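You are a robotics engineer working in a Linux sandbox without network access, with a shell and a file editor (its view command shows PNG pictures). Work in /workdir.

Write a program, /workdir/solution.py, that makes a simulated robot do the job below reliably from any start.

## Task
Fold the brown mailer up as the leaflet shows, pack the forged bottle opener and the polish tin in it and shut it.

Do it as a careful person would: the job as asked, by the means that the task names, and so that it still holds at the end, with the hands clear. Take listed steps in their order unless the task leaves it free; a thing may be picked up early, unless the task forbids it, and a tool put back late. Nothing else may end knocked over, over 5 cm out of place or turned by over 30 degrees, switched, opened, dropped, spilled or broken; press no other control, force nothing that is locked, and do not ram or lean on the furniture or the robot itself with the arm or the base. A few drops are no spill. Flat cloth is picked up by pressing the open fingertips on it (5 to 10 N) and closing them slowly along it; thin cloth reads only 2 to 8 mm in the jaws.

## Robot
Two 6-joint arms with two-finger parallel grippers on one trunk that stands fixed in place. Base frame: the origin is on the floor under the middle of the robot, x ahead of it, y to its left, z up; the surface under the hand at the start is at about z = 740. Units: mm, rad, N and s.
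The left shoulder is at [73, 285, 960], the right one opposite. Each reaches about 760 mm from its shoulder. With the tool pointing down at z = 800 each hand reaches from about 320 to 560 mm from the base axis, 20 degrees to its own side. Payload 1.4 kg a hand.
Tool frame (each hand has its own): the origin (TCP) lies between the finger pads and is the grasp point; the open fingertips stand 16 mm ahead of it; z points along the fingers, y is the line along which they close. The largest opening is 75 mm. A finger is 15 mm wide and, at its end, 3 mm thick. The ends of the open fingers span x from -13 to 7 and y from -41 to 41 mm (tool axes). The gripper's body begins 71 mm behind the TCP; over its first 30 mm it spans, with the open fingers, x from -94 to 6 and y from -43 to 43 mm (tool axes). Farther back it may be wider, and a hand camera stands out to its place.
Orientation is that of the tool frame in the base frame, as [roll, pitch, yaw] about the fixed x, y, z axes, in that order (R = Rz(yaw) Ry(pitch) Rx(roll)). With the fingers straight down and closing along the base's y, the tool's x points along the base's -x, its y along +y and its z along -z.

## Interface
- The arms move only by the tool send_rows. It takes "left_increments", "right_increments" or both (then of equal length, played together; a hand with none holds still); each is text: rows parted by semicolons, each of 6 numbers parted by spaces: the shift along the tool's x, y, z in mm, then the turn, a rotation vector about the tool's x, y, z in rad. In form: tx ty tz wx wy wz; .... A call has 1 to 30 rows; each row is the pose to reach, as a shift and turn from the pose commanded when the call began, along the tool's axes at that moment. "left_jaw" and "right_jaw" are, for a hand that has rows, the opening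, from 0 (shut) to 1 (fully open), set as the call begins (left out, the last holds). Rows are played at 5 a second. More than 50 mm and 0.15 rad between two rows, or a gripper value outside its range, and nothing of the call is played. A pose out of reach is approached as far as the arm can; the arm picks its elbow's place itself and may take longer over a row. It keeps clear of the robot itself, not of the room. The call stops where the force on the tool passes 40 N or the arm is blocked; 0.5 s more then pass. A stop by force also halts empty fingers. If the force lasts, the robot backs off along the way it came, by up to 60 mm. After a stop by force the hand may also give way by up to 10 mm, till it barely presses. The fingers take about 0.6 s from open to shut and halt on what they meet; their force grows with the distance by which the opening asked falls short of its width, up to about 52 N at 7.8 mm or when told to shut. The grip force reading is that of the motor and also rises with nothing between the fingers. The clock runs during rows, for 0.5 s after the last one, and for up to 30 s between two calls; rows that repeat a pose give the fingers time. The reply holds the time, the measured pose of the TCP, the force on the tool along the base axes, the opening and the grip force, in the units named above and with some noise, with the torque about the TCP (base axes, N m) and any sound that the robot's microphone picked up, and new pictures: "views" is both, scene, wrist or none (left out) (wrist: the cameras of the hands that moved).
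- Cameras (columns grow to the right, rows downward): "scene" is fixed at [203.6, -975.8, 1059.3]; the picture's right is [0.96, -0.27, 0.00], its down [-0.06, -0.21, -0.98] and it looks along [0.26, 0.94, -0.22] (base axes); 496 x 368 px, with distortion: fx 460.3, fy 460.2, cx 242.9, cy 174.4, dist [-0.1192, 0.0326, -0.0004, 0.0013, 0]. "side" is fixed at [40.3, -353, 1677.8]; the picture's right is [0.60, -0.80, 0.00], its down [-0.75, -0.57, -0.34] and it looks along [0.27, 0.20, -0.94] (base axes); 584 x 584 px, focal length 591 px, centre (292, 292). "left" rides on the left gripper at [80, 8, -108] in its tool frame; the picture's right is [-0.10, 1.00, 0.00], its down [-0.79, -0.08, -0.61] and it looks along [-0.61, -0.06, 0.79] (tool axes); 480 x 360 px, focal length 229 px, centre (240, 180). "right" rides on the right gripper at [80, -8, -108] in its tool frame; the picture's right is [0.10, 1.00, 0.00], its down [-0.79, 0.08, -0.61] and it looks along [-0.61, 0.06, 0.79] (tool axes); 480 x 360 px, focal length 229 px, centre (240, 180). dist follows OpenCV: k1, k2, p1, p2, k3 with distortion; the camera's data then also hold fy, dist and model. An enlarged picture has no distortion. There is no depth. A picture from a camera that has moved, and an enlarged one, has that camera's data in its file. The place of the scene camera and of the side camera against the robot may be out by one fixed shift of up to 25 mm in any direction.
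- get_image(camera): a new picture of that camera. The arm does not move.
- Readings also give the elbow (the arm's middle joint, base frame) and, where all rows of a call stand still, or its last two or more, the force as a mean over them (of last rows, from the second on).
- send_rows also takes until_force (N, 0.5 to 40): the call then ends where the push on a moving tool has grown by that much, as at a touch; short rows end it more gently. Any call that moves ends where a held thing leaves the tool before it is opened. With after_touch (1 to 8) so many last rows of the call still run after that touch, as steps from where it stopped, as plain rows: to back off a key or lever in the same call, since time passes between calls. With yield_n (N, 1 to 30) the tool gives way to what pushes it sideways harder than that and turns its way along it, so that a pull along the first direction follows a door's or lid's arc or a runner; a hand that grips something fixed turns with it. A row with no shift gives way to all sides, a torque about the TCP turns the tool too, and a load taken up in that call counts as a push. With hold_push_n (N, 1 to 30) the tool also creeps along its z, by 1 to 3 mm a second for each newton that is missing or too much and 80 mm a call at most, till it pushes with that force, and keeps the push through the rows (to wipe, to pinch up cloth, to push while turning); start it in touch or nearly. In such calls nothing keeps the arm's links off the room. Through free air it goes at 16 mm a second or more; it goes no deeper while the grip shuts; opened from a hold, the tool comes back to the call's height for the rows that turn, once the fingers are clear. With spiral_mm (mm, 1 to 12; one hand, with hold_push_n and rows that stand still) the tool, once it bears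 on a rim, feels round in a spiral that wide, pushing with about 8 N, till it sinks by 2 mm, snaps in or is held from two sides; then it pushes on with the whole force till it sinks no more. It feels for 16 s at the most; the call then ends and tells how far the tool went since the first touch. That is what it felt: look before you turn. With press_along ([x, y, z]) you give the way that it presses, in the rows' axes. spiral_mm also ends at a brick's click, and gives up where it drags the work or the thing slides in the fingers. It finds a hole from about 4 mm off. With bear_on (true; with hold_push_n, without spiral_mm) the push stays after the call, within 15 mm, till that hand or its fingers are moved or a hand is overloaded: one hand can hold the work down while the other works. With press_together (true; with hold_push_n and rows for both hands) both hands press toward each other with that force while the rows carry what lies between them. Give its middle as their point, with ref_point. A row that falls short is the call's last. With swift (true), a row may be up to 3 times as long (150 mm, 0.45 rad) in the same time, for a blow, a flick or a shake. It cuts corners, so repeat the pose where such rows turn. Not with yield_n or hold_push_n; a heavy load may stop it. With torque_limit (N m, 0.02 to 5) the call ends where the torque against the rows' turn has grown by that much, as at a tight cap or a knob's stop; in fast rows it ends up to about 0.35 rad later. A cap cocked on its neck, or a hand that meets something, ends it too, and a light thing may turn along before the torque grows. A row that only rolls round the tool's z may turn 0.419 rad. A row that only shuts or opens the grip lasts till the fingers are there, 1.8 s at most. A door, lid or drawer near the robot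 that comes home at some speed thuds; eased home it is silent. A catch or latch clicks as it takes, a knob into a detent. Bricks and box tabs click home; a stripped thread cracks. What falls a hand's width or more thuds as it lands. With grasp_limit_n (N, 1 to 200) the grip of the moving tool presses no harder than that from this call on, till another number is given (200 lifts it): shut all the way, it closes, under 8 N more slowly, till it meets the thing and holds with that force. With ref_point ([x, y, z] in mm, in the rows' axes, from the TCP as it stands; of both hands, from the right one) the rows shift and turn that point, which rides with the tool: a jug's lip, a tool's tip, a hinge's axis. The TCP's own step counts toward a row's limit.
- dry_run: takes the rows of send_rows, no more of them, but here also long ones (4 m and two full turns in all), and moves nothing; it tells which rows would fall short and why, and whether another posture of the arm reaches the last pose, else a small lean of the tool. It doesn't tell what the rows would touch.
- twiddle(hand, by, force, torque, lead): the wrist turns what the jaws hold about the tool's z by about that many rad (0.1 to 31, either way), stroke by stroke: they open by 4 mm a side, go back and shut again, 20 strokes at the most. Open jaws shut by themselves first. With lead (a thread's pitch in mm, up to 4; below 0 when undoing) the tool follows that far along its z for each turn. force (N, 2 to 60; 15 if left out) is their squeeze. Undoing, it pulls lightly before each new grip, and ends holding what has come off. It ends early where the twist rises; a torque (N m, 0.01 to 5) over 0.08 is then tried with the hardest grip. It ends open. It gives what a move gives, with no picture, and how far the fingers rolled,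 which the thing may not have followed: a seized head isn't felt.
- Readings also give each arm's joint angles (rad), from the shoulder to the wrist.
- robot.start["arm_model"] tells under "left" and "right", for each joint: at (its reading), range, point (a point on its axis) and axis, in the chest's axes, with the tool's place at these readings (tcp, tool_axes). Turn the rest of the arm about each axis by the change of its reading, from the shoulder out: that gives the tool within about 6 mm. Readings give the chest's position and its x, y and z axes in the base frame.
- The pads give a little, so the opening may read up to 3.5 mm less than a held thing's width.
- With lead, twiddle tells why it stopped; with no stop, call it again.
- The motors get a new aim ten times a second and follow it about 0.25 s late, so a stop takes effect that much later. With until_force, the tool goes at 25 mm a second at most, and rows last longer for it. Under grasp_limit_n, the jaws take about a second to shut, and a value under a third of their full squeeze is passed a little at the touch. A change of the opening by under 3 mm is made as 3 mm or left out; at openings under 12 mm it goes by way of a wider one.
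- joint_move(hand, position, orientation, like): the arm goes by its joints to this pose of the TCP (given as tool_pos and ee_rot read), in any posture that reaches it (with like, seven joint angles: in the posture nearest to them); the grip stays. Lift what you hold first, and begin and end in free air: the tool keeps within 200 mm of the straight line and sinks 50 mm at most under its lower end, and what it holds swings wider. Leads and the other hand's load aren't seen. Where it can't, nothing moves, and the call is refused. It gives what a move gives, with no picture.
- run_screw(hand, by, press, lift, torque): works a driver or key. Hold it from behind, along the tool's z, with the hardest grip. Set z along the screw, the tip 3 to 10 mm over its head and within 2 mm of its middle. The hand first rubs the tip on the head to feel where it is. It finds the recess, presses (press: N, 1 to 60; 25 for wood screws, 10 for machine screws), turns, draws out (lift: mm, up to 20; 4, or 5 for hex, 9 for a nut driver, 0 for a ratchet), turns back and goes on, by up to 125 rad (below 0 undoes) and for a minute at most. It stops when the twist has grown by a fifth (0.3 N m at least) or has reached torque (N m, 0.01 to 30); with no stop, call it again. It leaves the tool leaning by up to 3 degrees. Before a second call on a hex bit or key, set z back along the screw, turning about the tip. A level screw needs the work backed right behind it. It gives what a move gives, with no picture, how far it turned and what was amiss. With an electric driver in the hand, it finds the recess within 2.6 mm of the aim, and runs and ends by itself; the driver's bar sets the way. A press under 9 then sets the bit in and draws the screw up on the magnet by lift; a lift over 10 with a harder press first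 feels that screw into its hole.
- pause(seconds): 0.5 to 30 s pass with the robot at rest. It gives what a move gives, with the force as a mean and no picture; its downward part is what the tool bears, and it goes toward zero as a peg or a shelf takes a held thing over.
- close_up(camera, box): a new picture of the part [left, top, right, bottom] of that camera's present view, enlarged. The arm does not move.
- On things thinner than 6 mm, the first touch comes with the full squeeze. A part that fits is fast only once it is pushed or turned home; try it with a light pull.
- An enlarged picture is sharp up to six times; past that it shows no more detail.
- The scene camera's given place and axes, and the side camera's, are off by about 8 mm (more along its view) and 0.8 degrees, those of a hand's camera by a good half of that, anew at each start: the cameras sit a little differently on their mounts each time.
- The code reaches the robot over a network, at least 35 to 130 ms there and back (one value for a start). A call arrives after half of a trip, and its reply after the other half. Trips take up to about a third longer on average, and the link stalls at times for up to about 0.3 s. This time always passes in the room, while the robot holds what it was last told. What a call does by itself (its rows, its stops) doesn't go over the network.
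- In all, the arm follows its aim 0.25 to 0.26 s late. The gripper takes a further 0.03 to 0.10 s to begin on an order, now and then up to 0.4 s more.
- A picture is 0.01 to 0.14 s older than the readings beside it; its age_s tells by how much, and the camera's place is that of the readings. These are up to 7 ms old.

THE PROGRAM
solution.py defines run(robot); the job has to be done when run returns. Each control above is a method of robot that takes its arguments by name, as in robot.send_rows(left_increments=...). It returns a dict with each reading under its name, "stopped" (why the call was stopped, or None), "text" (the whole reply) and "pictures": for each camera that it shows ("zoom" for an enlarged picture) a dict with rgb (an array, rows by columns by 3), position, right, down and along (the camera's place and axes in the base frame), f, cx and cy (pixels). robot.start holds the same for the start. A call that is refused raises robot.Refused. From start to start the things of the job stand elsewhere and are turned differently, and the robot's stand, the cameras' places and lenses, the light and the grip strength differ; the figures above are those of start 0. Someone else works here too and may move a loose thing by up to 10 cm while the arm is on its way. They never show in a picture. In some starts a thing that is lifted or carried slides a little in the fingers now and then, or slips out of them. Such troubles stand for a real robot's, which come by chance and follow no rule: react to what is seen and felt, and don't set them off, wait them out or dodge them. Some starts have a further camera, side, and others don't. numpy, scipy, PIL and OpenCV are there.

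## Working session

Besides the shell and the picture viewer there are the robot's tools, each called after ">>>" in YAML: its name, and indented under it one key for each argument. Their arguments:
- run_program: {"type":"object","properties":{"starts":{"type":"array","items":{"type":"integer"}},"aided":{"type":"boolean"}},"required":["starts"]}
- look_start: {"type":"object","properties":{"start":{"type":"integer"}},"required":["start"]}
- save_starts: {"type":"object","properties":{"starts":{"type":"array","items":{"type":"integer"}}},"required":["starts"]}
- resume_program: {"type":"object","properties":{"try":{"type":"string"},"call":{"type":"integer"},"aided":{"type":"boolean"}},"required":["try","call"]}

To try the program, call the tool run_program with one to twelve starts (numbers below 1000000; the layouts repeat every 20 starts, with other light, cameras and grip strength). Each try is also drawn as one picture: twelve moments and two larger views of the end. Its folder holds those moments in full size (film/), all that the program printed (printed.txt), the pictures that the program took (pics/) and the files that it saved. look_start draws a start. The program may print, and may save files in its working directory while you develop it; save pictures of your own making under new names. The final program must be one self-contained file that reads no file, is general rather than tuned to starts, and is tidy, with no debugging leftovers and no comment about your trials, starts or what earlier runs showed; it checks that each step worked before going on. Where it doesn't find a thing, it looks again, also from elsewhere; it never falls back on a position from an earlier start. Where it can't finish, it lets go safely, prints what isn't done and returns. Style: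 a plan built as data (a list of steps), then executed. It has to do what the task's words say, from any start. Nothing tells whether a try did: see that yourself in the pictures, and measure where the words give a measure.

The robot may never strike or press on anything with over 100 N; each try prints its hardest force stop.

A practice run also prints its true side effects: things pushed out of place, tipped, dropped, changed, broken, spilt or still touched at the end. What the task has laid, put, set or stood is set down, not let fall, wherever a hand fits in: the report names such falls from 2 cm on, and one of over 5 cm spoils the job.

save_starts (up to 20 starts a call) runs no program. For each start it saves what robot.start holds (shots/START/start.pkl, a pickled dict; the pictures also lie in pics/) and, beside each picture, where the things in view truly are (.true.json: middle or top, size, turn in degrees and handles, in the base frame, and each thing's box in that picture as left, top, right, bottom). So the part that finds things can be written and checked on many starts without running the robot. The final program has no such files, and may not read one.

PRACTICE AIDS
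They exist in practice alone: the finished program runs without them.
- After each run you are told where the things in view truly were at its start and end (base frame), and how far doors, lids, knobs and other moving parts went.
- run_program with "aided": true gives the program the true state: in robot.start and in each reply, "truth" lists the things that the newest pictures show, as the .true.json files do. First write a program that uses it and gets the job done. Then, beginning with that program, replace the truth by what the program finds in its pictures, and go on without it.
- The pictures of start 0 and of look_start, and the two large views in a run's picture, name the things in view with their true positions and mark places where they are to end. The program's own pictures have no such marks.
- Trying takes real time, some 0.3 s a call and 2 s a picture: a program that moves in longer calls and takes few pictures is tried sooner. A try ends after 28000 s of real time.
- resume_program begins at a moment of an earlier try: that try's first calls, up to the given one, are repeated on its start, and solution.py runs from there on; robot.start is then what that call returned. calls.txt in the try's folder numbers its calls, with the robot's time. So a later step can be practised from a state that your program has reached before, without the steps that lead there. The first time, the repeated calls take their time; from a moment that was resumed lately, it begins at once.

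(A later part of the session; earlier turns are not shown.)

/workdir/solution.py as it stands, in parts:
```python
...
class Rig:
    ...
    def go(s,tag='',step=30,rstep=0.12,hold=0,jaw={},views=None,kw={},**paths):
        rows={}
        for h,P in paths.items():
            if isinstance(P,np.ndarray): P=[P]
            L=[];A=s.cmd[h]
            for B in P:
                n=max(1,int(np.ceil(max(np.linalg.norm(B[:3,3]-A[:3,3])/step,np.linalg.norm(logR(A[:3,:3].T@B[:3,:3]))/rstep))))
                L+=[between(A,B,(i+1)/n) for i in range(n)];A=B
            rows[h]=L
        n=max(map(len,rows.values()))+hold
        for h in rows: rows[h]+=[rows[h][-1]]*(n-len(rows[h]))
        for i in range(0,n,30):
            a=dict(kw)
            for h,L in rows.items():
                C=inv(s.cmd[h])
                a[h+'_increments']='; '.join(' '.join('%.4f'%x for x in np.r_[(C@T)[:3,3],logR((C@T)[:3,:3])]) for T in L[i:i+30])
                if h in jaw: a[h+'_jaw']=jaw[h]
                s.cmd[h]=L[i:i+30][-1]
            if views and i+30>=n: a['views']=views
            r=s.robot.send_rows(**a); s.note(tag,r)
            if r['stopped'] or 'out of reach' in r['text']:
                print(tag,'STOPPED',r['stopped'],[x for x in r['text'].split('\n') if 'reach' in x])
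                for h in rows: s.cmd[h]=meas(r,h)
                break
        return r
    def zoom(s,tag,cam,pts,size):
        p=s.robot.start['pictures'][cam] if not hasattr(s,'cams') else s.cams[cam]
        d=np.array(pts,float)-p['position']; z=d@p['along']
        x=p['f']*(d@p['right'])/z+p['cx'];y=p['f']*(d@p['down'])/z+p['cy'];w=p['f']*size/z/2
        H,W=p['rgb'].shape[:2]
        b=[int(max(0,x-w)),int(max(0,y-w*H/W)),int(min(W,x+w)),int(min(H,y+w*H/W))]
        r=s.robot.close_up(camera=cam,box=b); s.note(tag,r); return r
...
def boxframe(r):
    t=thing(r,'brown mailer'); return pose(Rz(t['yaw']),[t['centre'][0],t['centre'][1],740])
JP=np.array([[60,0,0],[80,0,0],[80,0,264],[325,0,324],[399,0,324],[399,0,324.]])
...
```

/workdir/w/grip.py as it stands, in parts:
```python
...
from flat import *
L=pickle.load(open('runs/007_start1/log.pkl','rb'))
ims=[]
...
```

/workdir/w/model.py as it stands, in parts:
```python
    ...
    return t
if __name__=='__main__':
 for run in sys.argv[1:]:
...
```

View /workdir/w/o.png

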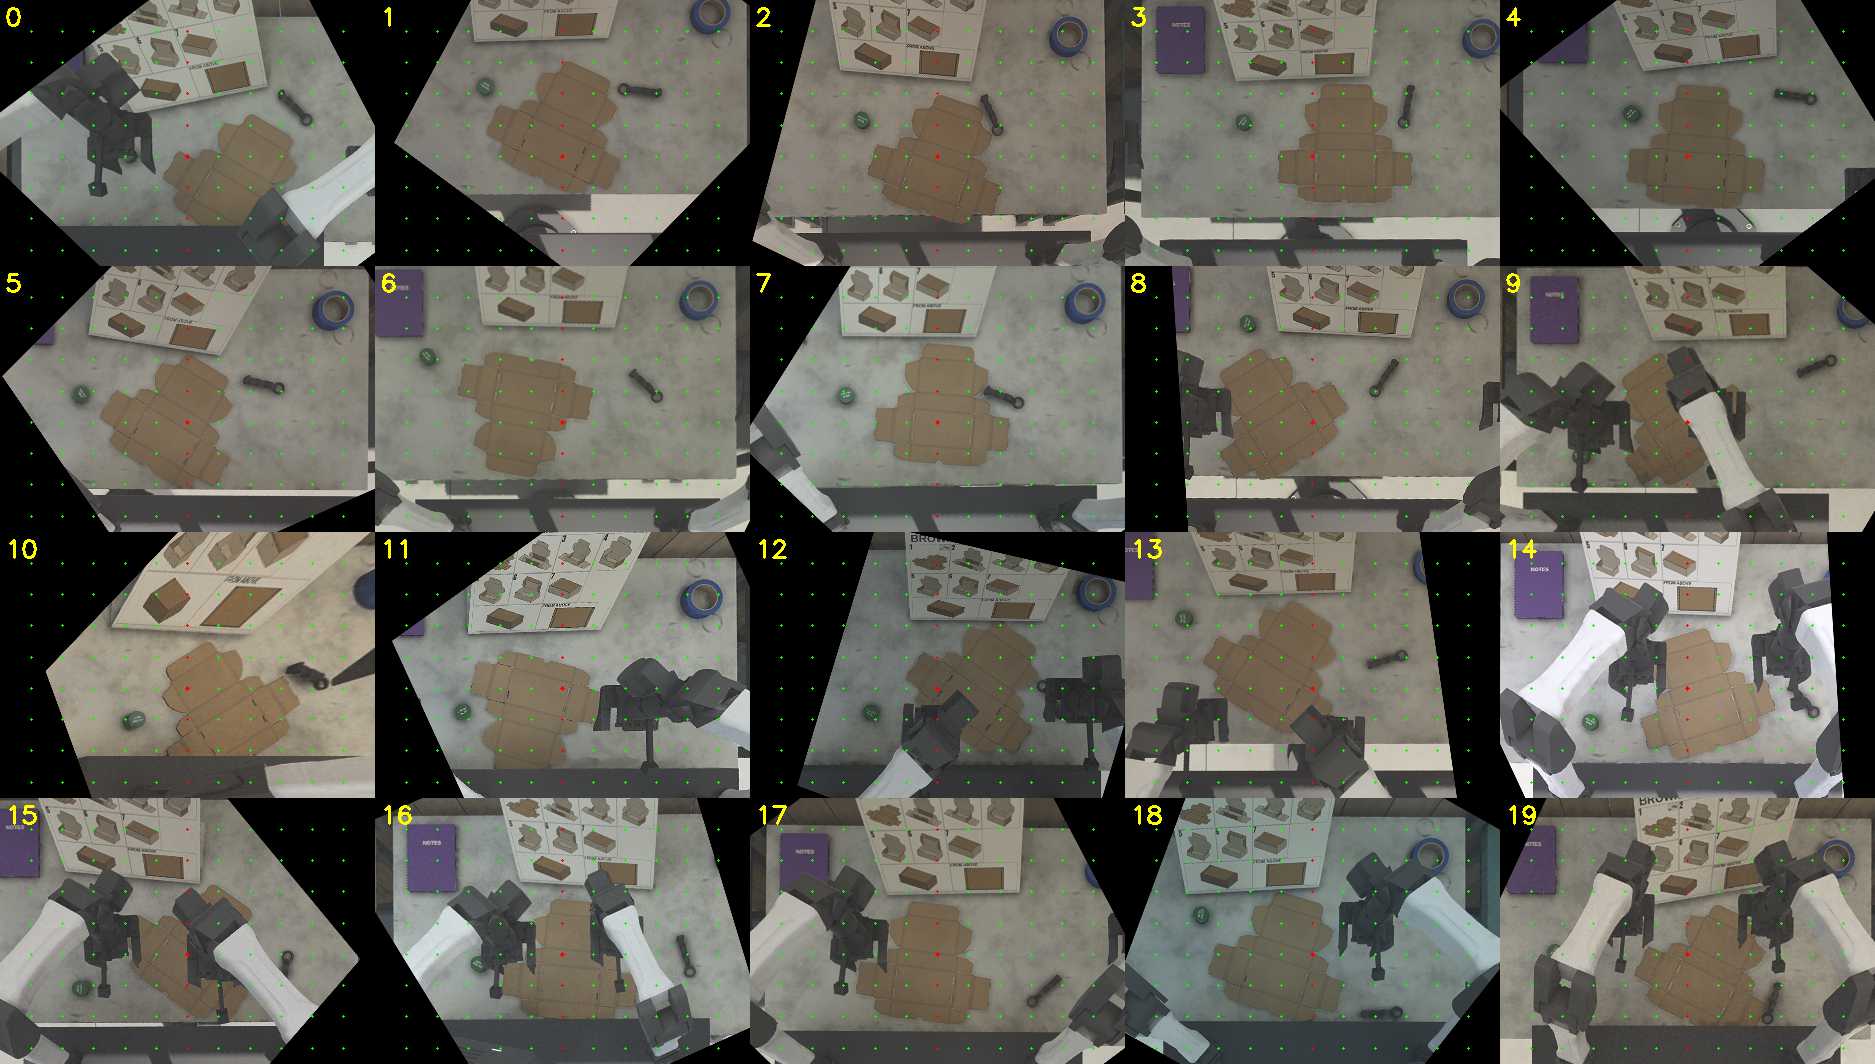

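```bash
mkdir -p /workdir/src; cd /workdir; cat > src/a_geo.py <<'E'
import re

import cv2
import numpy as np
from scipy.optimize import least_squares
from scipy.spatial.transform import Rotation

TABLE_Z = 740.0
HANDS = ('left', 'right')
SIDE = {'left': 1, 'right': -1}
OTHER = {'left': 'right', 'right': 'left'}


class Failed(Exception):
    """A step that could not be done."""


# ---------------------------------------------------------------- poses

def rod(axis, angle):
    """Rotation matrix about a unit axis."""
    x, y, z = axis
    k = np.array([[0, -z, y], [z, 0, -x], [-y, x, 0]], float)
    return np.eye(3) + np.sin(angle) * k + (1 - np.cos(angle)) * k @ k


def rotv(v):
    angle = np.linalg.norm(v)
    return rod(np.asarray(v) / angle, angle) if angle > 1e-12 else np.eye(3)


def logr(R):
    v = np.array([R[2, 1] - R[1, 2], R[0, 2] - R[2, 0], R[1, 0] - R[0, 1]]) / 2
    s, c = np.linalg.norm(v), (np.trace(R) - 1) / 2
    if c < -0.99:
        return Rotation.from_matrix(R).as_rotvec()
    return v * (np.arctan2(s, c) / s) if s > 1e-12 else v


def rx(deg):
    return rod((1, 0, 0), np.radians(deg))


def ry(deg):
    return rod((0, 1, 0), np.radians(deg))


def rz(deg):
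    return rod((0, 0, 1), np.radians(deg))


def pose(R=np.eye(3), p=(0, 0, 0)):
    T = np.eye(4)
    T[:3, :3], T[:3, 3] = R, p
    return T


def shift(x=0.0, y=0.0, z=0.0):
    return pose(p=(x, y, z))


def inv(T):
    return pose(T[:3, :3].T, -T[:3, :3].T @ T[:3, 3])


def apply(T, points):
    return np.asarray(points, float) @ T[:3, :3].T + T[:3, 3]


def nudge(x):
    """Small motion: three shifts in mm, three turns in mm at a lever of 200 mm."""
    return pose(rotv(np.asarray(x[3:]) / 200), x[:3])


def twist(T):
    """Inverse of nudge."""
    return np.r_[T[:3, 3], 200 * logr(T[:3, :3])]


def between(A, B, s):
    return pose(A[:3, :3] @ rotv(s * logr(A[:3, :3].T @ B[:3, :3])), A[:3, 3] * (1 - s) + B[:3, 3] * s)


def on_table(x, y, yaw):
    return pose(rz(yaw), (x, y, TABLE_Z))


def place_of(T):
    """Inverse of on_table."""
    return np.array([T[0, 3], T[1, 3], np.degrees(np.arctan2(T[1, 0], T[0, 0]))])


def wrap(deg, period=360):
    return (deg + period / 2) % period - period / 2


DOWN = np.diag([-1.0, 1.0, -1.0])


# ---------------------------------------------------------------- arm kinematics

JOINT_POINTS = np.array([[60, 0, 0], [80, 0, 0], [80, 0, 264], [325, 0, 324], [399, 0, 324], [399, 0, 324]], float)
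JOINT_ZERO = np.array([0, 0, np.pi / 2, 0, np.pi / 2, 0])
JOINT_LOW = np.array([-2.583, -1.536, 0.035, -1.536, 0.035, -2.059])
JOINT_HIGH = np.array([3.019, 2.059, 3.054, 1.536, 3.107, 2.059])
JOINT_AXES = {h: np.array([[0, 0, -s], [0, 1, 0], [0, 1, 0], [0, 1, 0], [0, 0, s], [-s, 0, 0]], float)
              for h, s in SIDE.items()}
TOOL_ZERO = pose(ry(90), (565.3, 0, 280))
LINK_MASSES = [(1, (80, 0, 132), 1.3), (2, (200, 0, 310), 1.0), (3, (375, 0, 340), 0.45),
               (4, (410, 0, 324), 0.4), (5, (470, 0, 310), 0.75)]


def chain(hand, q):
    """Link frames, joint axes and joint points of an arm."""
    R, p = np.eye(3), np.array([0, 300.0 * SIDE[hand], 960])
    frames, axes, points = [], [], []
    for axis, point, angle in zip(JOINT_AXES[hand], JOINT_POINTS, q - JOINT_ZERO):
        axes.append(R @ axis)
        points.append(R @ point + p)
        R = R @ rod(axis, angle)
        p = points[-1] - R @ point
        frames.append(pose(R, p))
    return frames, np.array(axes), np.array(points)


def fk(hand, q):
    return chain(hand, q)[0][-1] @ TOOL_ZERO


def ik(hand, T, q=(0.3, 0.7, 1.3, 1.0, 1.57, 0.0), limited=True):
    """Joint angles near q for a tool pose, and how far they fall short of it."""
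    q = np.array(q, float)
    for _ in range(40):
        frames, axes, points = chain(hand, q)
        M = frames[-1] @ TOOL_ZERO
        e = np.r_[T[:3, 3] - M[:3, 3], 200 * logr(T[:3, :3] @ M[:3, :3].T)]
        if np.abs(e).max() < 0.02:
            break
        J = np.vstack([np.cross(axes, M[:3, 3] - points).T, 200 * axes.T])
        step = np.linalg.solve(J.T @ J + 25 * np.eye(6), J.T @ e)
        q = q + step * min(1, 0.5 / np.abs(step).max())
        if limited:
            q = np.clip(q, JOINT_LOW, JOINT_HIGH)
    return q, np.linalg.norm(e)


def joint_room(q):
    return np.minimum(q - JOINT_LOW, JOINT_HIGH - q).min()


def gravity_torques(hand, q):
    frames, axes, points = chain(hand, q)
    torque = np.zeros(6)
    for j, centre, mass in LINK_MASSES:
        arm = apply(frames[j], centre) - points[:j + 1]
        torque[:j + 1] += 0.00981 * mass * (arm[:, 0] * axes[:j + 1, 1] - arm[:, 1] * axes[:j + 1, 0])
    return torque


E
cat > src/b_blank.py <<'E'
# ---------------------------------------------------------------- the mailer
# Its frame lies on the table under the middle of the floor panel: u to the right, v toward the lid, w up.

CARD = 3.0
FLOOR_U, FLOOR_V, WALL_H = 98.2, 56.4, 53.0
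EAR_U, RIM_U, INNER_U, SIDE_END = 94.8, 151.2, 158.0, 208.5
LID_V, TUCK_V, TUCK_END, WING_U = 109.4, 219.0, 265.2, 87.0
SLOTS = [(u * 91.6, v * 29.5) for u in (-1, 1) for v in (-1, 1)]


def mirrored(half):
    return half + [(-u, v) for u, v in reversed(half)]


def build_panels():
    """name: (parent, point on the hinge, hinge axis, outline when flat)."""
    ear = [(EAR_U, 59.6), (143.7, 59.8), (147.3, 63.5), (147.3, 90.3), (122, 105), (EAR_U, 106.8)]
    wing = [(WING_U, 111.5), (94.3, 113.4), (99, 116), (107, 122.3), (116, 133.2), (124.7, 147.8),
            (130.6, 157.6), (130.6, 196), (WING_U, 212)]
    inner = [(INNER_U, -53), (SIDE_END, -50.4), (SIDE_END, -41), (211, -39), (211, -21), (SIDE_END, -19)]
    inner += [(u, -v) for u, v in reversed(inner)]
    front = [(0, -98.2), (4, -99), (7.5, -101), (10, -104.3), (11.5, -109), (EAR_U, -109), (EAR_U, -FLOOR_V)]
    tuck = [(82, TUCK_V), (82, 244), (80.3, 251.4), (76, 258.3), (68.7, 263.2), (60.4, TUCK_END)]
    panels = {
        'floor': (None, (0, 0), (1, 0), mirrored([(FLOOR_U, -FLOOR_V), (FLOOR_U, FLOOR_V)])),
        'front': ('floor', (0, -FLOOR_V), (-1, 0), mirrored(front)[:-1]),
        'back': ('floor', (0, FLOOR_V), (1, 0), mirrored([(EAR_U, FLOOR_V), (EAR_U, LID_V)])),
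        'lid': ('back', (0, LID_V), (1, 0), mirrored([(WING_U, LID_V), (WING_U, TUCK_V)])),
        'tuck': ('lid', (0, TUCK_V), (1, 0), mirrored(tuck))}
    for hand in HANDS:
        s = -SIDE[hand]
        for name, parent, u0, outline in (
                ('front ear', 'front', EAR_U, [(u, -v) for u, v in ear]),
                ('back ear', 'back', EAR_U, ear),
                ('wing', 'lid', WING_U, wing),
                ('outer', 'floor', FLOOR_U, [(FLOOR_U, -57.7), (RIM_U, -57.7), (RIM_U, 57.7), (FLOOR_U, 57.7)]),
                ('rim', hand + ' outer', RIM_U, [(RIM_U, -53.3), (INNER_U, -53), (INNER_U, 53), (RIM_U, 53.3)]),
                ('inner', hand + ' rim', INNER_U, inner)):
            panels[hand + ' ' + name] = (parent, (s * u0, 0), (0, -s), [(s * u, v) for u, v in outline])
    return panels


PANELS = build_panels()


def panel_frames(angles):
    """For each panel, the motion from its flat place to where these fold angles put it."""
    frames = {}
    for name, (parent, point, axis, _) in PANELS.items():
        R, p = rod((*axis, 0), np.radians(angles.get(name, 0.0))), np.array([*point, CARD / 2])
        frames[name] = (frames[parent] if parent else np.eye(4)) @ pose(R, p - R @ p)
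    return frames


def inside(outline, u, v):
    """Which of the points lie within the outline."""
    hit = np.zeros(np.shape(u), bool)
    for (u0, v0), (u1, v1) in zip(outline, outline[1:] + outline[:1]):
        if v0 != v1:
            hit ^= ((v0 > v) != (v1 > v)) & (u < u0 + (v - v0) * (u1 - u0) / (v1 - v0))
    return hit


def on_blank(u, v):
    return np.any([inside(panel[3], u, v) for panel in PANELS.values()], axis=0)


def edge_samples(outline, step):
    """Points along an outline, with their outward normals."""
    corners = np.array(outline, float)
    ends = np.roll(corners, -1, axis=0)
    turn = np.sign(np.sum(corners[:, 0] * ends[:, 1] - corners[:, 1] * ends[:, 0]))
    points, normals = [], []
    for a, b in zip(corners, ends):
        length = np.linalg.norm(b - a)
        if length > 4.5:
            t, n = (b - a) / length, max(1, int((length - 3) / step))
            points += [a + t * (1.5 + (i + 0.5) / n * (length - 3)) for i in range(n)]
            normals += [turn * np.array([t[1], -t[0]])] * n
    return np.array(points), np.array(normals)


def slot_outline(u, v):
    return [(u - 2.4, v - 11.6), (u + 2.4, v - 11.6), (u + 2.4, v + 11.6), (u - 2.4, v + 11.6)]


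def flat_edges():
    """Where the flat blank borders on the table."""
    points, normals = (np.vstack(a) for a in zip(*(edge_samples(p[3], 4) for p in PANELS.values())))
    free = ~on_blank(*(points + 2 * normals).T) & ~on_blank(*(points + 6 * normals).T)
    points, normals = [points[free]], [normals[free]]
    for slot in SLOTS:
        p, n = edge_samples(slot_outline(*slot), 4)
        points.append(p)
        normals.append(-n)
    return (np.pad(np.vstack(a), ((0, 0), (0, 1))) for a in (points, normals))


FLAT_POINTS, FLAT_NORMALS = flat_edges()


E
cat > w/look.py <<'E'
exec(open('src/a_geo.py').read()); exec(open('src/b_blank.py').read())
np.set_printoptions(suppress=True,precision=2,linewidth=150)
print(len(FLAT_POINTS))
for x,y,z,yaw,tilt in [(280,150,1020,-20,0),(300,150,1050,-20,10),(320,150,1080,-20,15),(260,170,1020,-45,0),(300,200,1050,-45,10),(350,200,1100,-30,20),(400,150,1000,-80,0),(400,150,1050,-80,15)]:
    T=pose(rz(yaw)@ry(-tilt)@DOWN,(x,y,z)); q,e=ik('left',T); print(x,y,z,yaw,tilt,q,round(e,1),apply(T,[80,8,-108]))
E
python3 w/look.py
```

```text
353
280 150 1020 -20 0 [0.56 0.15 1.5  1.49 1.57 0.21] 0.0 [ 207.56  184.88 1128.  ]
300 150 1050 -20 10 [0.55 0.09 1.44 1.45 1.61 0.2 ] 0.0 [ 211.08  190.88 1142.47]
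320 150 1080 -20 15 [0.52 0.11 1.29 1.49 1.62 0.17] 0.0 [ 223.86  193.51 1163.61]
260 170 1020 -45 0 [ 0.61  0.05  1.62  1.48  1.57 -0.18] 0.0 [ 209.09  232.23 1128.  ]
300 200 1050 -45 10 [ 0.41 -0.    1.53  1.45  1.51 -0.37] 0.0 [ 236.69  274.63 1142.47]
350 200 1100 -30 20 [ 0.32  0.09  1.23  1.48  1.5  -0.19] 0.0 [ 256.91  262.98 1174.13]
400 150 1000 -80 0 [ 0.51  0.52  1.09  1.53  1.57 -0.89] 0.0 [ 393.99  230.17 1108.  ]
400 150 1050 -80 15 [ 0.41  0.41  1.02  1.54  1.35 -0.97] 8.6 [ 389.61  255.02 1133.61]
```

```bash
cd /workdir; cat > src/c_vision.py <<'E'
# ---------------------------------------------------------------- pictures

def camera_pose(picture):
    return pose(np.array([picture['right'], picture['down'], picture['along']]).T, picture['position'])


def sample(image, xy):
    """Image values at these pixels; NaN outside."""
    flat = xy.reshape(-1, xy.shape[-2], 2).astype(np.float32)
    values = cv2.remap(image, flat, None, cv2.INTER_LINEAR, borderMode=cv2.BORDER_CONSTANT, borderValue=np.nan)
    return values.reshape(xy.shape[:-1])


class View:
    """A hand camera's picture, with the arm's joint angles when it was taken."""

    def __init__(self, hand, q, width, picture):
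        self.hand, self.q = hand, q
        self.f, self.centre = picture['f'], np.array([picture['cx'], picture['cy']]) - 0.5
        rgb = cv2.GaussianBlur(picture['rgb'].astype(np.float32), (0, 0), 0.8)
        total = rgb.sum(-1) + 30
        own = self.hand_mask(camera_mount(hand), width, total.shape)
        self.brown, self.green, self.light = (np.where(own, np.nan, a).astype(np.float32) for a in (
            (rgb[..., 0] - rgb[..., 2]) / total, (2 * rgb[..., 1] - rgb[..., 0] - rgb[..., 2]) / total, total / 3))

    def hand_mask(self, mount, width, shape):
        """The pixels that the gripper itself may cover."""
        mask = np.zeros(shape, np.uint8)
        for part in gripper_parts(width)[:5]:
            hull = cv2.convexHull(self.project(mount, part)[0].round().astype(np.int32))
            cv2.fillConvexPoly(mask, hull, 1)
        return cv2.dilate(mask, cv2.getStructuringElement(cv2.MORPH_ELLIPSE, (31, 31))) > 0

    def project(self, camera, points):
        d = (points - camera[:3, 3]) @ camera[:3, :3]
        return self.f * d[..., :2] / np.maximum(d[..., 2:], 1) + self.centre, d[..., 2]

    def flatten(self, image, camera, points):
        """What the picture shows at these points of the room."""
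        xy, depth = self.project(camera, points)
        return np.where(depth > 20, sample(image, np.clip(xy, -9, 9999)), np.nan)


def camera_mount(hand):
    s = SIDE[hand]
    axes = np.array([[-0.0974 * s, 0.9952, 0], [-0.787, -0.077 * s, -0.6122], [-0.6093, -0.0596 * s, 0.7907]])
    return pose(Rotation.from_matrix(axes.T).as_matrix(), (80, 8 * s, -108))


def gripper_parts(width):
    """Corner points of the gripper's convex parts in the tool frame: fingers, body, motor, camera."""
    def slab(x0, x1, y0, y1, z):
        return [(x, y, z) for x in (x0, x1) for y in (y0, y1)]
    w = width / 2
    parts = []
    for s in (1, -1):
        tip, waist = slab(-7, 6.5, s * w, s * (w + 2.5), 16), slab(-28, 7, s * w, s * (w + 7.5), -7)
        parts += [tip + waist, waist + slab(-62, 7, s * w, s * (w + 27), -42) + slab(-75, 7, s * w, s * (w + 27), -62)]
    parts.append(slab(-94, 7, -46, 46, -58) + slab(-94, 7, -46, 46, -80))
    parts.append(slab(-92, -14, -31, 31, -80) + slab(-76, -14, -31, 31, -200))
    parts.append(slab(70, 102, -22, 22, -100) + slab(70, 102, -22, 22, -134))
    return [np.array(part, float) for part in parts]


def table_grid(step):
    x, y = np.meshgrid(np.arange(60, 820, step), np.arange(-600, 600, step), indexing='ij')
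    return np.stack([x, y, np.full(x.shape, TABLE_Z)], -1)


def table_tint(brown):
    """Brownness of the bare table and of the card, from values that hold both."""
    values = brown[np.isfinite(brown)]
    table = np.percentile(values, 25)
    card = values[values > table + 0.06]
    return table, np.median(card) if len(card) > 50 else table + 0.1


def search_blank(view, camera):
    """Rough place of the flat blank by its shape, and how well that fits."""
    step = 6
    grid = table_grid(step)
    brown = view.flatten(view.brown, camera, grid)
    if np.isfinite(brown).sum() < 1000:
        return None, 0.0
    table, card = table_tint(brown)
    vote = np.nan_to_num(np.clip((brown - (table + card) / 2) / (card - table) * 4, -1, 1)).astype(np.float32)
    vote = cv2.copyMakeBorder(vote, 50, 50, 50, 50, cv2.BORDER_CONSTANT, value=0)
    x, y = np.meshgrid(*[np.arange(-50, 51) * step] * 2, indexing='ij')
    shape = on_blank(x, y).astype(np.float32)
    shape = 1.8 * shape - 0.8 * cv2.dilate(shape, cv2.getStructuringElement(cv2.MORPH_ELLIPSE, (13, 13)))
    best = (0.0, None)
    for yaw in range(-180, 180, 4):
        turned = cv2.warpAffine(shape, cv2.getRotationMatrix2D((50, 50), yaw, 1), (101, 101))
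        _, score, _, (col, row) = cv2.minMaxLoc(cv2.matchTemplate(vote, turned, cv2.TM_CCORR))
        if score > best[0]:
            best = (score, on_table(*grid[row, col, :2], yaw))
    return best[1], best[0] / np.abs(shape).sum()


def find_edges(view, camera, points, normals, reach):
    """For outline points of card against the table, the nearest such edge in the picture."""
    xy, depth = view.project(camera, points)
    along = view.project(camera, points + np.cross((0, 0, 1), normals))[0] - xy
    across = along[:, ::-1] * (1, -1) / (np.linalg.norm(along, axis=1)[:, None] + 1e-9)
    across *= np.sign(((view.project(camera, points + normals)[0] - xy) * across).sum(1))[:, None]
    offsets = np.arange(-reach - 3, reach + 3.01, 0.5)
    lines = np.clip(xy[:, None] + offsets[None, :, None] * across[:, None], -9, 9999)
    brown = sample(view.brown, lines)
    drop = brown[:, :-6] - brown[:, 6:]
    seen = (depth > 30) & np.isfinite(drop[:, len(offsets) // 2 - 3])
    drop, offsets, rows = np.nan_to_num(drop), offsets[3:-3], np.arange(len(xy))
    k = (drop * (1 - 0.3 * np.abs(offsets) / reach)).argmax(1)
    found = seen & (drop[rows, k] > 0.035) & (k > 2) & (k < len(offsets) - 3)
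    k = np.clip(k, 3, len(offsets) - 4)
    weights = np.stack([np.maximum(drop[rows, k + j] - 0.6 * drop[rows, k], 0) for j in range(-3, 4)], 1)
    offset = offsets[k] + weights @ (np.arange(-3, 4) * 0.5) / (weights.sum(1) + 1e-9)
    return seen, found, xy + offset[:, None] * across, across


def fit_camera(view, camera, reach):
    """Pose of the camera in the flat blank's frame and the root of its information, or None."""
    x = np.zeros(6)
    for span, scale in ((30, 8), (30, 6), (20, 4), (10, 2), (6, 1), (4, 0.5), (3, 0.5)):
        if span > reach:
            continue
        now = camera @ nudge(x)
        points = FLAT_POINTS.copy()
        points[:, 2] = np.where(((now[:3, 3] - points) * FLAT_NORMALS).sum(1) > 0, 0.8, CARD)
        seen, found, xy, across = find_edges(view, now, points, FLAT_NORMALS, span)
        if found.sum() < 40:
            return None
        points, xy, across = points[found], xy[found], across[found]
        fit = least_squares(lambda x: np.r_[((view.project(camera @ nudge(x), points)[0] - xy) * across).sum(1),
                                            x * scale / 30], x, loss='cauchy', f_scale=scale, max_nfev=15)
        x = fit.x
    good = (np.abs(fit.fun[:-6]) < 0.8).sum()
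    if good < max(50, 0.7 * seen.sum()):
        return None
    spread = np.linalg.inv(fit.jac.T @ fit.jac) + 0.3 ** 2 * np.eye(6)
    return camera @ nudge(x), np.linalg.cholesky(np.linalg.inv(spread)).T


E
cat > src/d_rig.py <<'E'
# ---------------------------------------------------------------- the robot

class Arm:
    """One arm: what it reads, what it was told, and how the true arm differs from its readings."""

    SAG = np.array([0, 0.03, 0.13, 0.4, 0.6, 0.6])
    # Expected sizes: camera mount (6), joint offsets in degrees (6), further sag in degrees per N m (6), foot (6).
    SPREAD = np.array([5, 5, 5, 1.5, 1.5, 1.5, 1, 1, 1, 4, 2, 2, 0.01, 0.03, 0.05, 0.12, 0.3, 0.5, 12, 12, 8, 3, 3, 0.1])

    def __init__(self, hand):
        self.hand = hand
        self.errors = np.zeros(24)
        self.q = self.read = self.told = self.width = self.force = None

    def update(self, reply):
        h = self.hand
        self.read = pose(Rotation.from_euler('xyz', reply[h + '_ee_rot']).as_matrix(), reply[h + '_tool_pos'])
        self.q = np.delete(reply[h + '_joint angles'], 2)
        self.width = reply[h + '_width']
        self.force = np.array(reply.get(h + '_mean force', reply[h + '_contact_force']))

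    def bend(self, torques, errors):
        return np.radians(errors[6:12] + (self.SAG + errors[12:18]) * torques)

    def foot(self, errors):
        at = shift(60, 300 * SIDE[self.hand], 920)
        return at @ nudge(errors[18:]) @ inv(at)

    def tool(self, q=None, errors=None, torques=None):
        """True pose of the tool at these readings."""
        q = self.q if q is None else q
        errors = self.errors if errors is None else errors
        torques = gravity_torques(self.hand, q) if torques is None else torques
        return self.foot(errors) @ fk(self.hand, q + self.bend(torques, errors))

    def camera(self, q=None, errors=None, torques=None):
        errors = self.errors if errors is None else errors
        return self.tool(q, errors, torques) @ camera_mount(self.hand) @ nudge(errors[:6])

    def joints_for(self, T, near=None):
        """The readings at which the tool truly is at T, or None."""
        near = self.q if near is None else near
        true, short = ik(self.hand, inv(self.foot(self.errors)) @ T, near, limited=False)
        q = true - self.bend(gravity_torques(self.hand, true), self.errors)
        return q if short < 0.3 and joint_room(q) > 0.015 else None


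class Rig:
    """Moves the two arms by true poses and takes pictures."""

    def __init__(self, robot):
        self.robot = robot
        self.arms = {hand: Arm(hand) for hand in HANDS}
        self.take(robot.start)
        for arm in self.arms.values():
            arm.told = arm.read

    def take(self, reply):
        self.reply = reply
        for arm in self.arms.values():
            arm.update(reply)
        return reply

    def views(self):
        """The hand cameras' pictures of the last reply."""
        pictures = self.reply.get('pictures') or {}
        return [View(h, self.arms[h].q, self.arms[h].width, pictures[h]) for h in HANDS if h in pictures]

    def look(self, hand):
        self.take(self.robot.get_image(camera=hand))
        return self.views()[0]

    def told_joints(self, hand):
        return ik(hand, self.arms[hand].told, self.arms[hand].q)[0]

    def line(self, hand, poses, step=25.0, turn=6.0):
        """Joint rows that take the tool through these true poses on straight lines."""
        arm = self.arms[hand]
        q = self.told_joints(hand)
        rows, last = [], arm.tool(q)
        for T in poses:
            move = inv(last) @ T
            n = int(max(np.linalg.norm(move[:3, 3]) / step, np.degrees(np.linalg.norm(logr(move[:3, :3]))) / turn) + 0.99)
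            for i in range(max(n, 1)):
                q = arm.joints_for(between(last, T, (i + 1) / max(n, 1)), q)
                if q is None:
                    raise Failed(f'the {hand} hand does not reach {T[:3, 3].round()}')
                rows.append(q)
            last = T
        return rows

    def swing(self, hand, goals, start=None):
        """Joint rows that take the arm through these postures."""
        rows, last = [], self.told_joints(hand) if start is None else start
        for q in goals:
            fine = [fk(hand, last + (q - last) * s) for s in np.linspace(0, 1, 9)]
            moves = [inv(a) @ b for a, b in zip(fine, fine[1:])]
            n = int(8 * max(max(np.linalg.norm(m[:3, 3]) / 36, np.linalg.norm(logr(m[:3, :3])) / 0.12) for m in moves)) + 1
            rows += [last + (q - last) * (i + 1) / n for i in range(n)]
            last = q
        return rows

    def play(self, rows, jaws=None, rest=1, look=False, **options):
        """Plays joint rows for one hand or both; tells whether they ran to their end."""
        n = max(map(len, rows.values())) + rest
        poses = {h: [fk(h, r[min(i, len(r) - 1)]) for i in range(n)] for h, r in rows.items()}
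        for first in range(0, n, 30):
            call = dict(options)
            for hand, path in poses.items():
                arm, part = self.arms[hand], path[first:first + 30]
                steps = [inv(arm.told) @ T for T in part]
                call[hand + '_increments'] = '; '.join(
                    '%.3f %.3f %.3f %.5f %.5f %.5f' % (*T[:3, 3], *logr(T[:3, :3])) for T in steps)
                if jaws and hand in jaws and first == 0:
                    call[hand + '_jaw'] = min(1.0, jaws[hand] / 75)
                arm.told = part[-1]
            if look and first + 30 >= n:
                call['views'] = 'wrist'
            reply = self.take(self.robot.send_rows(**call))
            if reply['stopped'] or 'out of reach' in reply['text']:
                for hand in poses:
                    self.arms[hand].told = self.arms[hand].read
                return False
        return True

    def move(self, hand, *poses, step=25.0, turn=6.0, jaw=None, **options):
        return self.play({hand: self.line(hand, poses, step, turn)}, None if jaw is None else {hand: jaw}, **options)


class Calibration:
    """Finds each arm's errors from its camera's views of the flat blank."""

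    def __init__(self, arms):
        self.arms = arms
        self.places = []
        self.sightings = []

    def add(self, view, camera, weight):
        self.sightings.append((view.hand, view.q, gravity_torques(view.hand, view.q), len(self.places) - 1,
                               inv(camera), weight))

    def misfits(self, hand, errors, places):
        arm, blanks = self.arms[hand], [inv(on_table(*p)) for p in places]
        return [weight @ twist(seen @ blanks[k] @ arm.camera(q, errors, torques))
                for h, q, torques, k, seen, weight in self.sightings if h == hand]

    def solve(self):
        """Gauss-Newton steps on both arms' errors and the blank's places; views that fit badly count less."""
        for _ in range(4):
            x = np.r_[self.arms['left'].errors, self.arms['right'].errors, np.ravel(self.places)]
            spread = np.r_[Arm.SPREAD, Arm.SPREAD, np.full(len(x) - 48, 1e3)]
            A, b = [np.diag(1 / spread)], [np.r_[-x[:48] / spread[:48], np.zeros(len(x) - 48)]]
            for i, hand in enumerate(HANDS):
                def misfit(y):
                    return np.ravel(self.misfits(hand, y[24 * i:24 * i + 24], y[48:].reshape(-1, 3)))
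                r = misfit(x)
                J = np.zeros((len(r), len(x)))
                for k in [*range(24 * i, 24 * i + 24), *range(48, len(x))]:
                    J[:, k] = (misfit(x + 0.01 * np.eye(len(x))[k]) - r) / 0.01
                size = np.linalg.norm(r.reshape(-1, 6), axis=1)
                trust = np.repeat(1 / np.sqrt(1 + (size / max(6, 2 * np.median(np.r_[size, 0]))) ** 2), 6)
                A.append(J * trust[:, None])
                b.append(-r * trust)
            x += np.linalg.lstsq(np.vstack(A), np.concatenate(b), rcond=None)[0]
            self.arms['left'].errors, self.arms['right'].errors = x[:24], x[24:48]
            self.places = list(x[48:].reshape(-1, 3))


E
cat > dev/devtools.py <<'E'
import pickle, os, time
np.set_printoptions(suppress=True,precision=1,linewidth=170)
class Spy:
    def __init__(s,robot): s._r=robot; s.start=robot.start; s.Refused=robot.Refused; s.log=[('start',{},robot.start,'')]; s.n=0; s.tag=''
    def __getattr__(s,name):
        f=getattr(s._r,name)
        def g(**k):
            s.n+=1
            r=f(**k); s.log.append((name,k,r,s.tag))
            if r.get('stopped') or 'out of reach' in r['text']: say('  !!',s.n,r.get('stopped'),[x for x in r['text'].split('\n') if 'reach' in x])
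            for x in r['text'].split('\n'):
                if 'sound' in x or 'click' in x or 'thud' in x or 'heard' in x: say('  ~~',s.n,x)
            return r
        return g
    def save(s): pickle.dump(s.log,open('log.pkl','wb'))
def say(*a):
    with open('say.txt','a') as f: print(*a,file=f)
def truths(r): return {t['name'].replace('brown mailer ',''):t for t in r.get('truth') or []}
def truth_line(r):
    T=truths(r); m=T.get('brown mailer')
    return (str(m['centre'])+' yaw %g tilt %g | '%(m['yaw'],m['tilt']) if m else '')+', '.join('%s %.0f'%(k.replace('left ','L').replace('right ','R').replace(' wall',''),t['now']) for k,t in sorted(T.items()) if 'now' in t and abs(t['now'])>.9)
def zoom(spy,cams,cam,pt,size):
    p=cams[cam]; d=np.array(pt,float)-p['position']; z=d@p['along']
    x=p['f']*(d@p['right'])/z+p['cx'];y=p['f']*(d@p['down'])/z+p['cy'];w=p['f']*size/z/2
    H,W=p['rgb'].shape[:2]
    return spy.close_up(camera=cam,box=[int(max(0,x-w)),int(max(0,y-w*H/W)),int(min(W,x+w)),int(min(H,y+w*H/W))])
E
cat > dev/e5.py <<'E'
def calibrate(rig):
    cal=Calibration(rig.arms)
    def go(poses):
        rig.play({h:rig.swing(h,[rig.arms[h].joints_for(T)]) for h,T in poses.items()},rest=2,look=True)
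        return rig.views()
    def mirror(x,y,z,yaw,pitch,roll,y0=0):
        return {h:pose(rz(-s*yaw)@ry(-pitch)@rx(-s*roll)@DOWN,(x,y0+s*y,z)) for h,s in SIDE.items()}
    views=go(mirror(300,170,1020,25,5,0))+go(mirror(380,230,980,80,0,0))
    found=[]
    for v in views:
        C=rig.arms[v.hand].camera(v.q); B,score=search_blank(v,C)
        f=fit_camera(v,inv(B)@C,30) if B is not None else None
        say(v.hand,place_of(B),round(score,2),f is not None)
        if f: found.append((score,v,B,f))
    found.sort(key=lambda a:-a[0])
    cal.places.append(place_of(found[0][2]))
    for score,v,B,f in found:
        if abs(wrap(place_of(B)[2]-cal.places[0][2]))<20: cal.add(v,*f)
    cal.solve()
    mid=apply(on_table(*cal.places[0]),(0,40,0)); x0=np.clip(mid[0],300,450); y0=mid[1]*.7
    for x,y,z,yaw,pitch,roll in [(0,150,130,60,0,0),(40,130,110,110,10,-10),(0,140,100,20,-5,30),(-40,150,110,-30,10,20),(20,130,120,70,30,-25),(20,140,120,0,25,0),(-20,130,90,90,-20,20),(0,130,90,45,0,0)]:
        P=mirror(x0+x,y,740+z,yaw,pitch,roll,y0); P={h:T for h,T in P.items() if rig.arms[h].joints_for(T) is not None}
        if not P: continue
        for v in go(P):
            B=on_table(*cal.places[0]); C=inv(B)@rig.arms[v.hand].camera(v.q)
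            f=fit_camera(v,C,20)
            if f: cal.add(v,*f)
            say(v.hand,twist(inv(C)@f[0]) if f else None)
        cal.solve()
    say(cal.places,'\n',rig.arms['left'].errors,'\n',rig.arms['right'].errors)
    return cal
def run(robot):
    spy=Spy(robot)
    try:
        rig=Rig(spy); cal=calibrate(rig)
        pickle.dump((spy.n,{h:vars(a) for h,a in rig.arms.items()},cal.places,cal.sightings,robot.start['pictures']),open('state.pkl','wb'))
    finally: spy.save()
E
cat > mk.sh <<'E'
#!/bin/bash
cd /workdir; cat src/[a-d]_*.py dev/devtools.py "$@" > solution.py; python3 -c "import ast;ast.parse(open('solution.py').read())"
E
chmod +x mk.sh; ./mk.sh dev/e5.py
```

```text
(no output)
```

>>> run_program:
  starts: [4]
  aided: true

```text
start 4: the program ran to its end; ended at 33 s after 10 calls; force stops 0; side effects: none; picture: runs/008_start4/film.png
truly, at the start (base frame, mm): brown mailer middle [350.0, -43.0, 741.0], turned -95.0 degrees; forged bottle opener middle [582.0, -356.0, 750.0], turned -98.0 degrees; brown mailer inside top [354.0, -43.0, 743.0], turned -95.0 degrees; polish tin middle [524.0, 154.0, 750.0], turned -44.0 degrees; brown mailer left inner wall middle [365.0, 141.0, 741.0], turned to 0.0 degrees (shut 90.0, open 0.0); brown mailer right inner wall middle [335.0, -227.0, 741.0], turned to 0.0 degrees (shut 90.0, open 0.0); brown mailer left wall top middle [362.0, 111.0, 741.0], turned to 0.0 degrees (shut 90.0, open 0.0); brown mailer right wall top middle [337.0, -197.0, 741.0], turned to 0.0 degrees (shut 90.0, open 0.0); brown mailer left front ear middle [278.0, 83.0, 741.0], turned to -0.0 degrees (shut 90.0, open 0.0); brown mailer left outer wall middle [360.0, 82.0, 741.0], turned to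 -0.0 degrees (shut 90.0, open 0.0); brown mailer right front ear middle [259.0, -156.0, 741.0], turned to -0.0 degrees (shut 90.0, open 0.0); brown mailer right outer wall middle [340.0, -168.0, 741.0], turned to -0.0 degrees (shut 90.0, open 0.0); brown mailer left back ear middle [441.0, 70.0, 741.0], turned to 0.0 degrees (shut 90.0, open 0.0)
truly, at the end (base frame, mm): brown mailer middle [350.0, -43.0, 741.0], turned -95.0 degrees; forged bottle opener middle [582.0, -356.0, 750.0], turned -98.0 degrees; brown mailer inside top [354.0, -43.0, 743.0], turned -95.0 degrees; polish tin middle [524.0, 154.0, 750.0], turned -44.0 degrees; brown mailer right back ear middle [422.0, -169.0, 741.0], turned to 0.0 degrees (shut 90.0, open 0.0); brown mailer left wall top middle [362.0, 111.0, 741.0], turned to 0.0 degrees (shut 90.0, open 0.0); brown mailer left outer wall middle [360.0, 82.0, 741.0], turned to -0.0 degrees (shut 90.0, open 0.0); brown mailer right outer wall middle [340.0, -168.0, 741.0], turned to -0.0 degrees (shut 90.0, open 0.0); brown mailer left inner wall middle [365.0, 141.0, 741.0], turned to 0.0 degrees (shut 90.0, open 0.0); brown mailer left back ear middle [441.0, 70.0, 741.0], turned to 0.0 degrees (shut 90.0, open 0.0); brown mailer right wall top middle [337.0, -197.0, 741.0], turned to 0.0 degrees (shut 90.0, open 0.0); brown mailer right inner wall middle [335.0, -227.0, 741.0], turned to 0.0 degrees (shut 90.0, open 0.0); brown mailer right lid wing middle [506.0, -162.0, 741.0], turned to 0.0 degrees (shut 90.0, open 0.0); brown mailer left front ear middle [278.0, 83.0, 741.0], turned to -0.0 degrees (shut 90.0, open 0.0); brown mailer back wall middle [433.0, -50.0, 741.0], turned to -0.0 degrees (shut 90.0, open 0.0); brown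 mailer right front ear middle [259.0, -156.0, 741.0], turned to -0.0 degrees (shut 90.0, open 0.0)
truly, parts that move: brown mailer left inner wall turns from 90 (shut) to 0 (open) degrees: 0 at the start, 0 to 0 on the way, 0 at the end; brown mailer right inner wall turns from 90 (shut) to 0 (open) degrees: 0 at the start, 0 to 0 on the way, 0 at the end; brown mailer left wall top turns from 90 (shut) to 0 (open) degrees: 0 at the start, 0 to 0 on the way, 0 at the end; brown mailer right wall top turns from 90 (shut) to 0 (open) degrees: 0 at the start, 0 to 0 on the way, 0 at the end; brown mailer left front ear turns from 90 (shut) to 0 (open) degrees: -0 at the start, -0 to -0 on the way, -0 at the end; brown mailer left outer wall turns from 90 (shut) to 0 (open) degrees: -0 at the start, -0 to -0 on the way, -0 at the end; brown mailer right front ear turns from 90 (shut) to 0 (open) degrees: -0 at the start, -0 to -0 on the way, -0 at the end; brown mailer right outer wall turns from 90 (shut) to 0 (open) degrees: -0 at the start, -0 to -0 on the way, -0 at the end
```

```bash
cd /workdir; cat runs/008*/say.txt; tail -3 runs/008*/calls.txt | cut -c1-200
```

```text
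left [360. -54. -88.] 0.69 True
right [366. -48. -92.] 0.73 True
left [438.  42. 172.] 0.37 False
right [360. -48. -96.] 0.57 True
left [ 6.  -0.6  2.2  0.2 -0.9 -0.1]
right [-1.4 -0.8  0.7 -0.9 -0.2  0.6]
left [-5.4 -0.6 -1.2  0.2  1.   1. ]
right [0.5 2.9 1.4 2.6 0.1 0. ]
left [-1.9 -1.   1.8  0.5 -0.7  0.1]
right [2.3 2.7 2.4 1.6 1.  0.5]
left [ 0.2 -0.1 -2.3 -0.2  0.4  0.7]
right [ 0.2 -0.9  0.  -0.5 -0.4  0.3]
left [ 0.8 -1.5 -1.3 -0.6  0.9  0.3]
right [ 0.4 -0.8 -1.  -0.2 -0.7 -0.3]
left [-1.7  0.3 -1.1 -0.3 -0.6  0. ]
right [ 1.5 -0.7 -1.  -0.2  0.3 -0.1]
right [ 2.  -1.3 -0.8 -0.1 -2.5  0.2]
left [ 1.7  0.3  0.6  1.1 -0.1 -0.7]
right [-0.3  0.1  0.2  0.7  0.6  0.3]
[array([343.4, -37.1, -94.3])] 
 [-0.6 -0.8 -1.7  0.6  0.3  1.1  0.2 -0.3 -0.1  0.2  1.7 -3.9 -0.   0.   0.   0.  -0.   0.1 -4.9  0.4 -4.4 -0.7 -4.1 -0. ] 
 [ 1.9 -2.8  0.9  0.9  0.6  0.2 -0.1 -0.1 -0.4  2.  -2.6 -0.5 -0.   0.   0.   0.1  0.1  0.1  4.9 -0.4 -4.2  0.5 -3.5 -0. ]
8 25.4 s send_rows
9 29.9 s send_rows
10 32.8 s send_rows
```

```bash
cd /workdir; cat >> dev/devtools.py <<'E'
def resume(spy,path):
    rig=Rig(spy); n,arms,places,sight,cams=pickle.load(open(path,'rb'))[:5]
    for h,a in rig.arms.items(): a.errors=arms[h]['errors']; a.told=arms[h]['told']
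    spy.n=n; cal=Calibration(rig.arms); cal.places=places; cal.sightings=sight
    return rig,cal,cams
def checkpoint(spy,rig,cal,cams,name):
    pickle.dump((spy.n,{h:vars(a) for h,a in rig.arms.items()},cal.places,cal.sightings,cams),open(name+'.pkl','wb')); say('checkpoint',name,spy.n)
def unit(v): return np.array(v,float)/np.linalg.norm(v)
def aim(z,x):
    z=unit(z); x=unit(np.array(x,float)-z*(z@np.array(x,float))); return np.array([x,np.cross(z,x),z]).T
def tip(B,R,p): return B@pose(R,np.array(p,float)-16*R[:,2])
def sind(a): return np.sin(np.radians(a))
def cosd(a): return np.cos(np.radians(a))
def where(rig,B,h): return apply(inv(B)@rig.arms[h].tool(),(0,0,16))
E
cat > dev/x1.py <<'E'
def run(robot):
    spy=Spy(robot)
    try:
        rig,cal,cams=resume(spy,'/workdir/runs/008_start4/state.pkl'); B=on_table(*cal.places[0])
        def snap(tag,pt=(0,-50,20),size=330,cam='scene'):
            spy.tag=tag; r=zoom(spy,cams,cam,apply(B,pt),size); say(tag,truth_line(r))
        def st(h,tag=''): say(tag,h,where(rig,B,h),rig.arms[h].force)
        RL=aim((sind(25),0,-cosd(25)),(-.3,-1,0))
        RR=aim((-sind(10),sind(25),-cosd(25)),(1,0,0)); RR=aim((0,sind(25),-cosd(25)),(1,0,0))
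        rig.play({'left':rig.swing('left',[rig.arms['left'].joints_for(tip(B,RL,(-80,0,40)))]),'right':rig.swing('right',[rig.arms['right'].joints_for(tip(B,RR,(60,-122,60)))])},jaws={'left':0,'right':0})
        for z in (10,6,4,3,2,1,0,-2,-4):
            rig.move('left',tip(B,RL,(-80,0,z)),step=10,rest=3); st('left',z)
        for z in (10,4,2,1,0,-1):
            rig.move('right',tip(B,RR,(60,-119,z)),step=10,rest=3); st('right',z)
        for v in (-113,-110,-108,-106,-104):
            rig.move('right',tip(B,RR,(60,v,-1)),step=2,rest=3); st('right',v)
        snap('edge',(60,-109,10),120)
        arc=lambda a,r:tip(B,RR,(60,-56.4-r*cosd(a),1.5+r*sind(a)))
        for a in (5,10,20,30):
            rig.move('right',arc(a,48),step=2,rest=3); st('right',a)
        snap('30',(60,-109,10),150)
        last=30
        for top in (45,70,90,105,120,135):
            rig.move('right',*[arc(a,40) for a in range(last,top+1,5)],step=5,rest=3); st('right',top); snap('at %d'%top)
            last=max(top-55,10)
            rig.move('right',*[arc(a,40) for a in range(top,last-1,-5)],step=5,rest=3); st('right',last); snap('back')
        checkpoint(spy,rig,cal,cams,'s')
    finally: spy.save()
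E
./mk.sh dev/x1.py
cat > sheet.py <<'E'
import sys,pickle,glob,cv2,numpy as np
def sheet(run,cols=4,sel=None,w=470,cams=None):
    d=sorted(glob.glob('/workdir/runs/%s*'%run))[-1]; L=pickle.load(open(d+'/log.pkl','rb')); ims=[]
    for i,(n,k,r,tag) in enumerate(L):
        if i==0: continue
        for c,p in (r.get('pictures') or {}).items():
            if cams and c not in cams: continue
            im=p['rgb'][:,:,::-1].astype('f4'); im=np.clip(im*125/im.mean()*.85,0,255).astype('u1'); s=w/im.shape[1]; im=cv2.resize(im,None,fx=s,fy=s,interpolation=cv2.INTER_AREA)
            H=int(w*.75); o=np.zeros((H,w,3),'u1'); a=max(0,(im.shape[0]-H)//2); im=im[a:a+H]; o[:im.shape[0],:im.shape[1]]=im[:,:w]
            cv2.putText(o,'%d %s'%(len(ims),tag),(3,14),0,.5,(0,255,255),1); ims.append(o)
    print(d,len(ims))
    if sel: ims=[ims[i] for i in sel if -len(ims)<=i<len(ims)]
    while len(ims)%cols: ims.append(ims[0]*0)
    cv2.imwrite('/workdir/w/o.png',np.vstack([np.hstack(ims[i:i+cols]) for i in range(0,len(ims),cols)]))
if __name__=='__main__':
    a=sys.argv; sheet(a[1],int(a[2]) if len(a)>2 else 4,list(eval(a[3])) if len(a)>3 and a[3] else None,int(a[4]) if len(a)>4 else 400,a[5].split(',') if len(a)>5 else None)
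E
```

```text
(no output)
```

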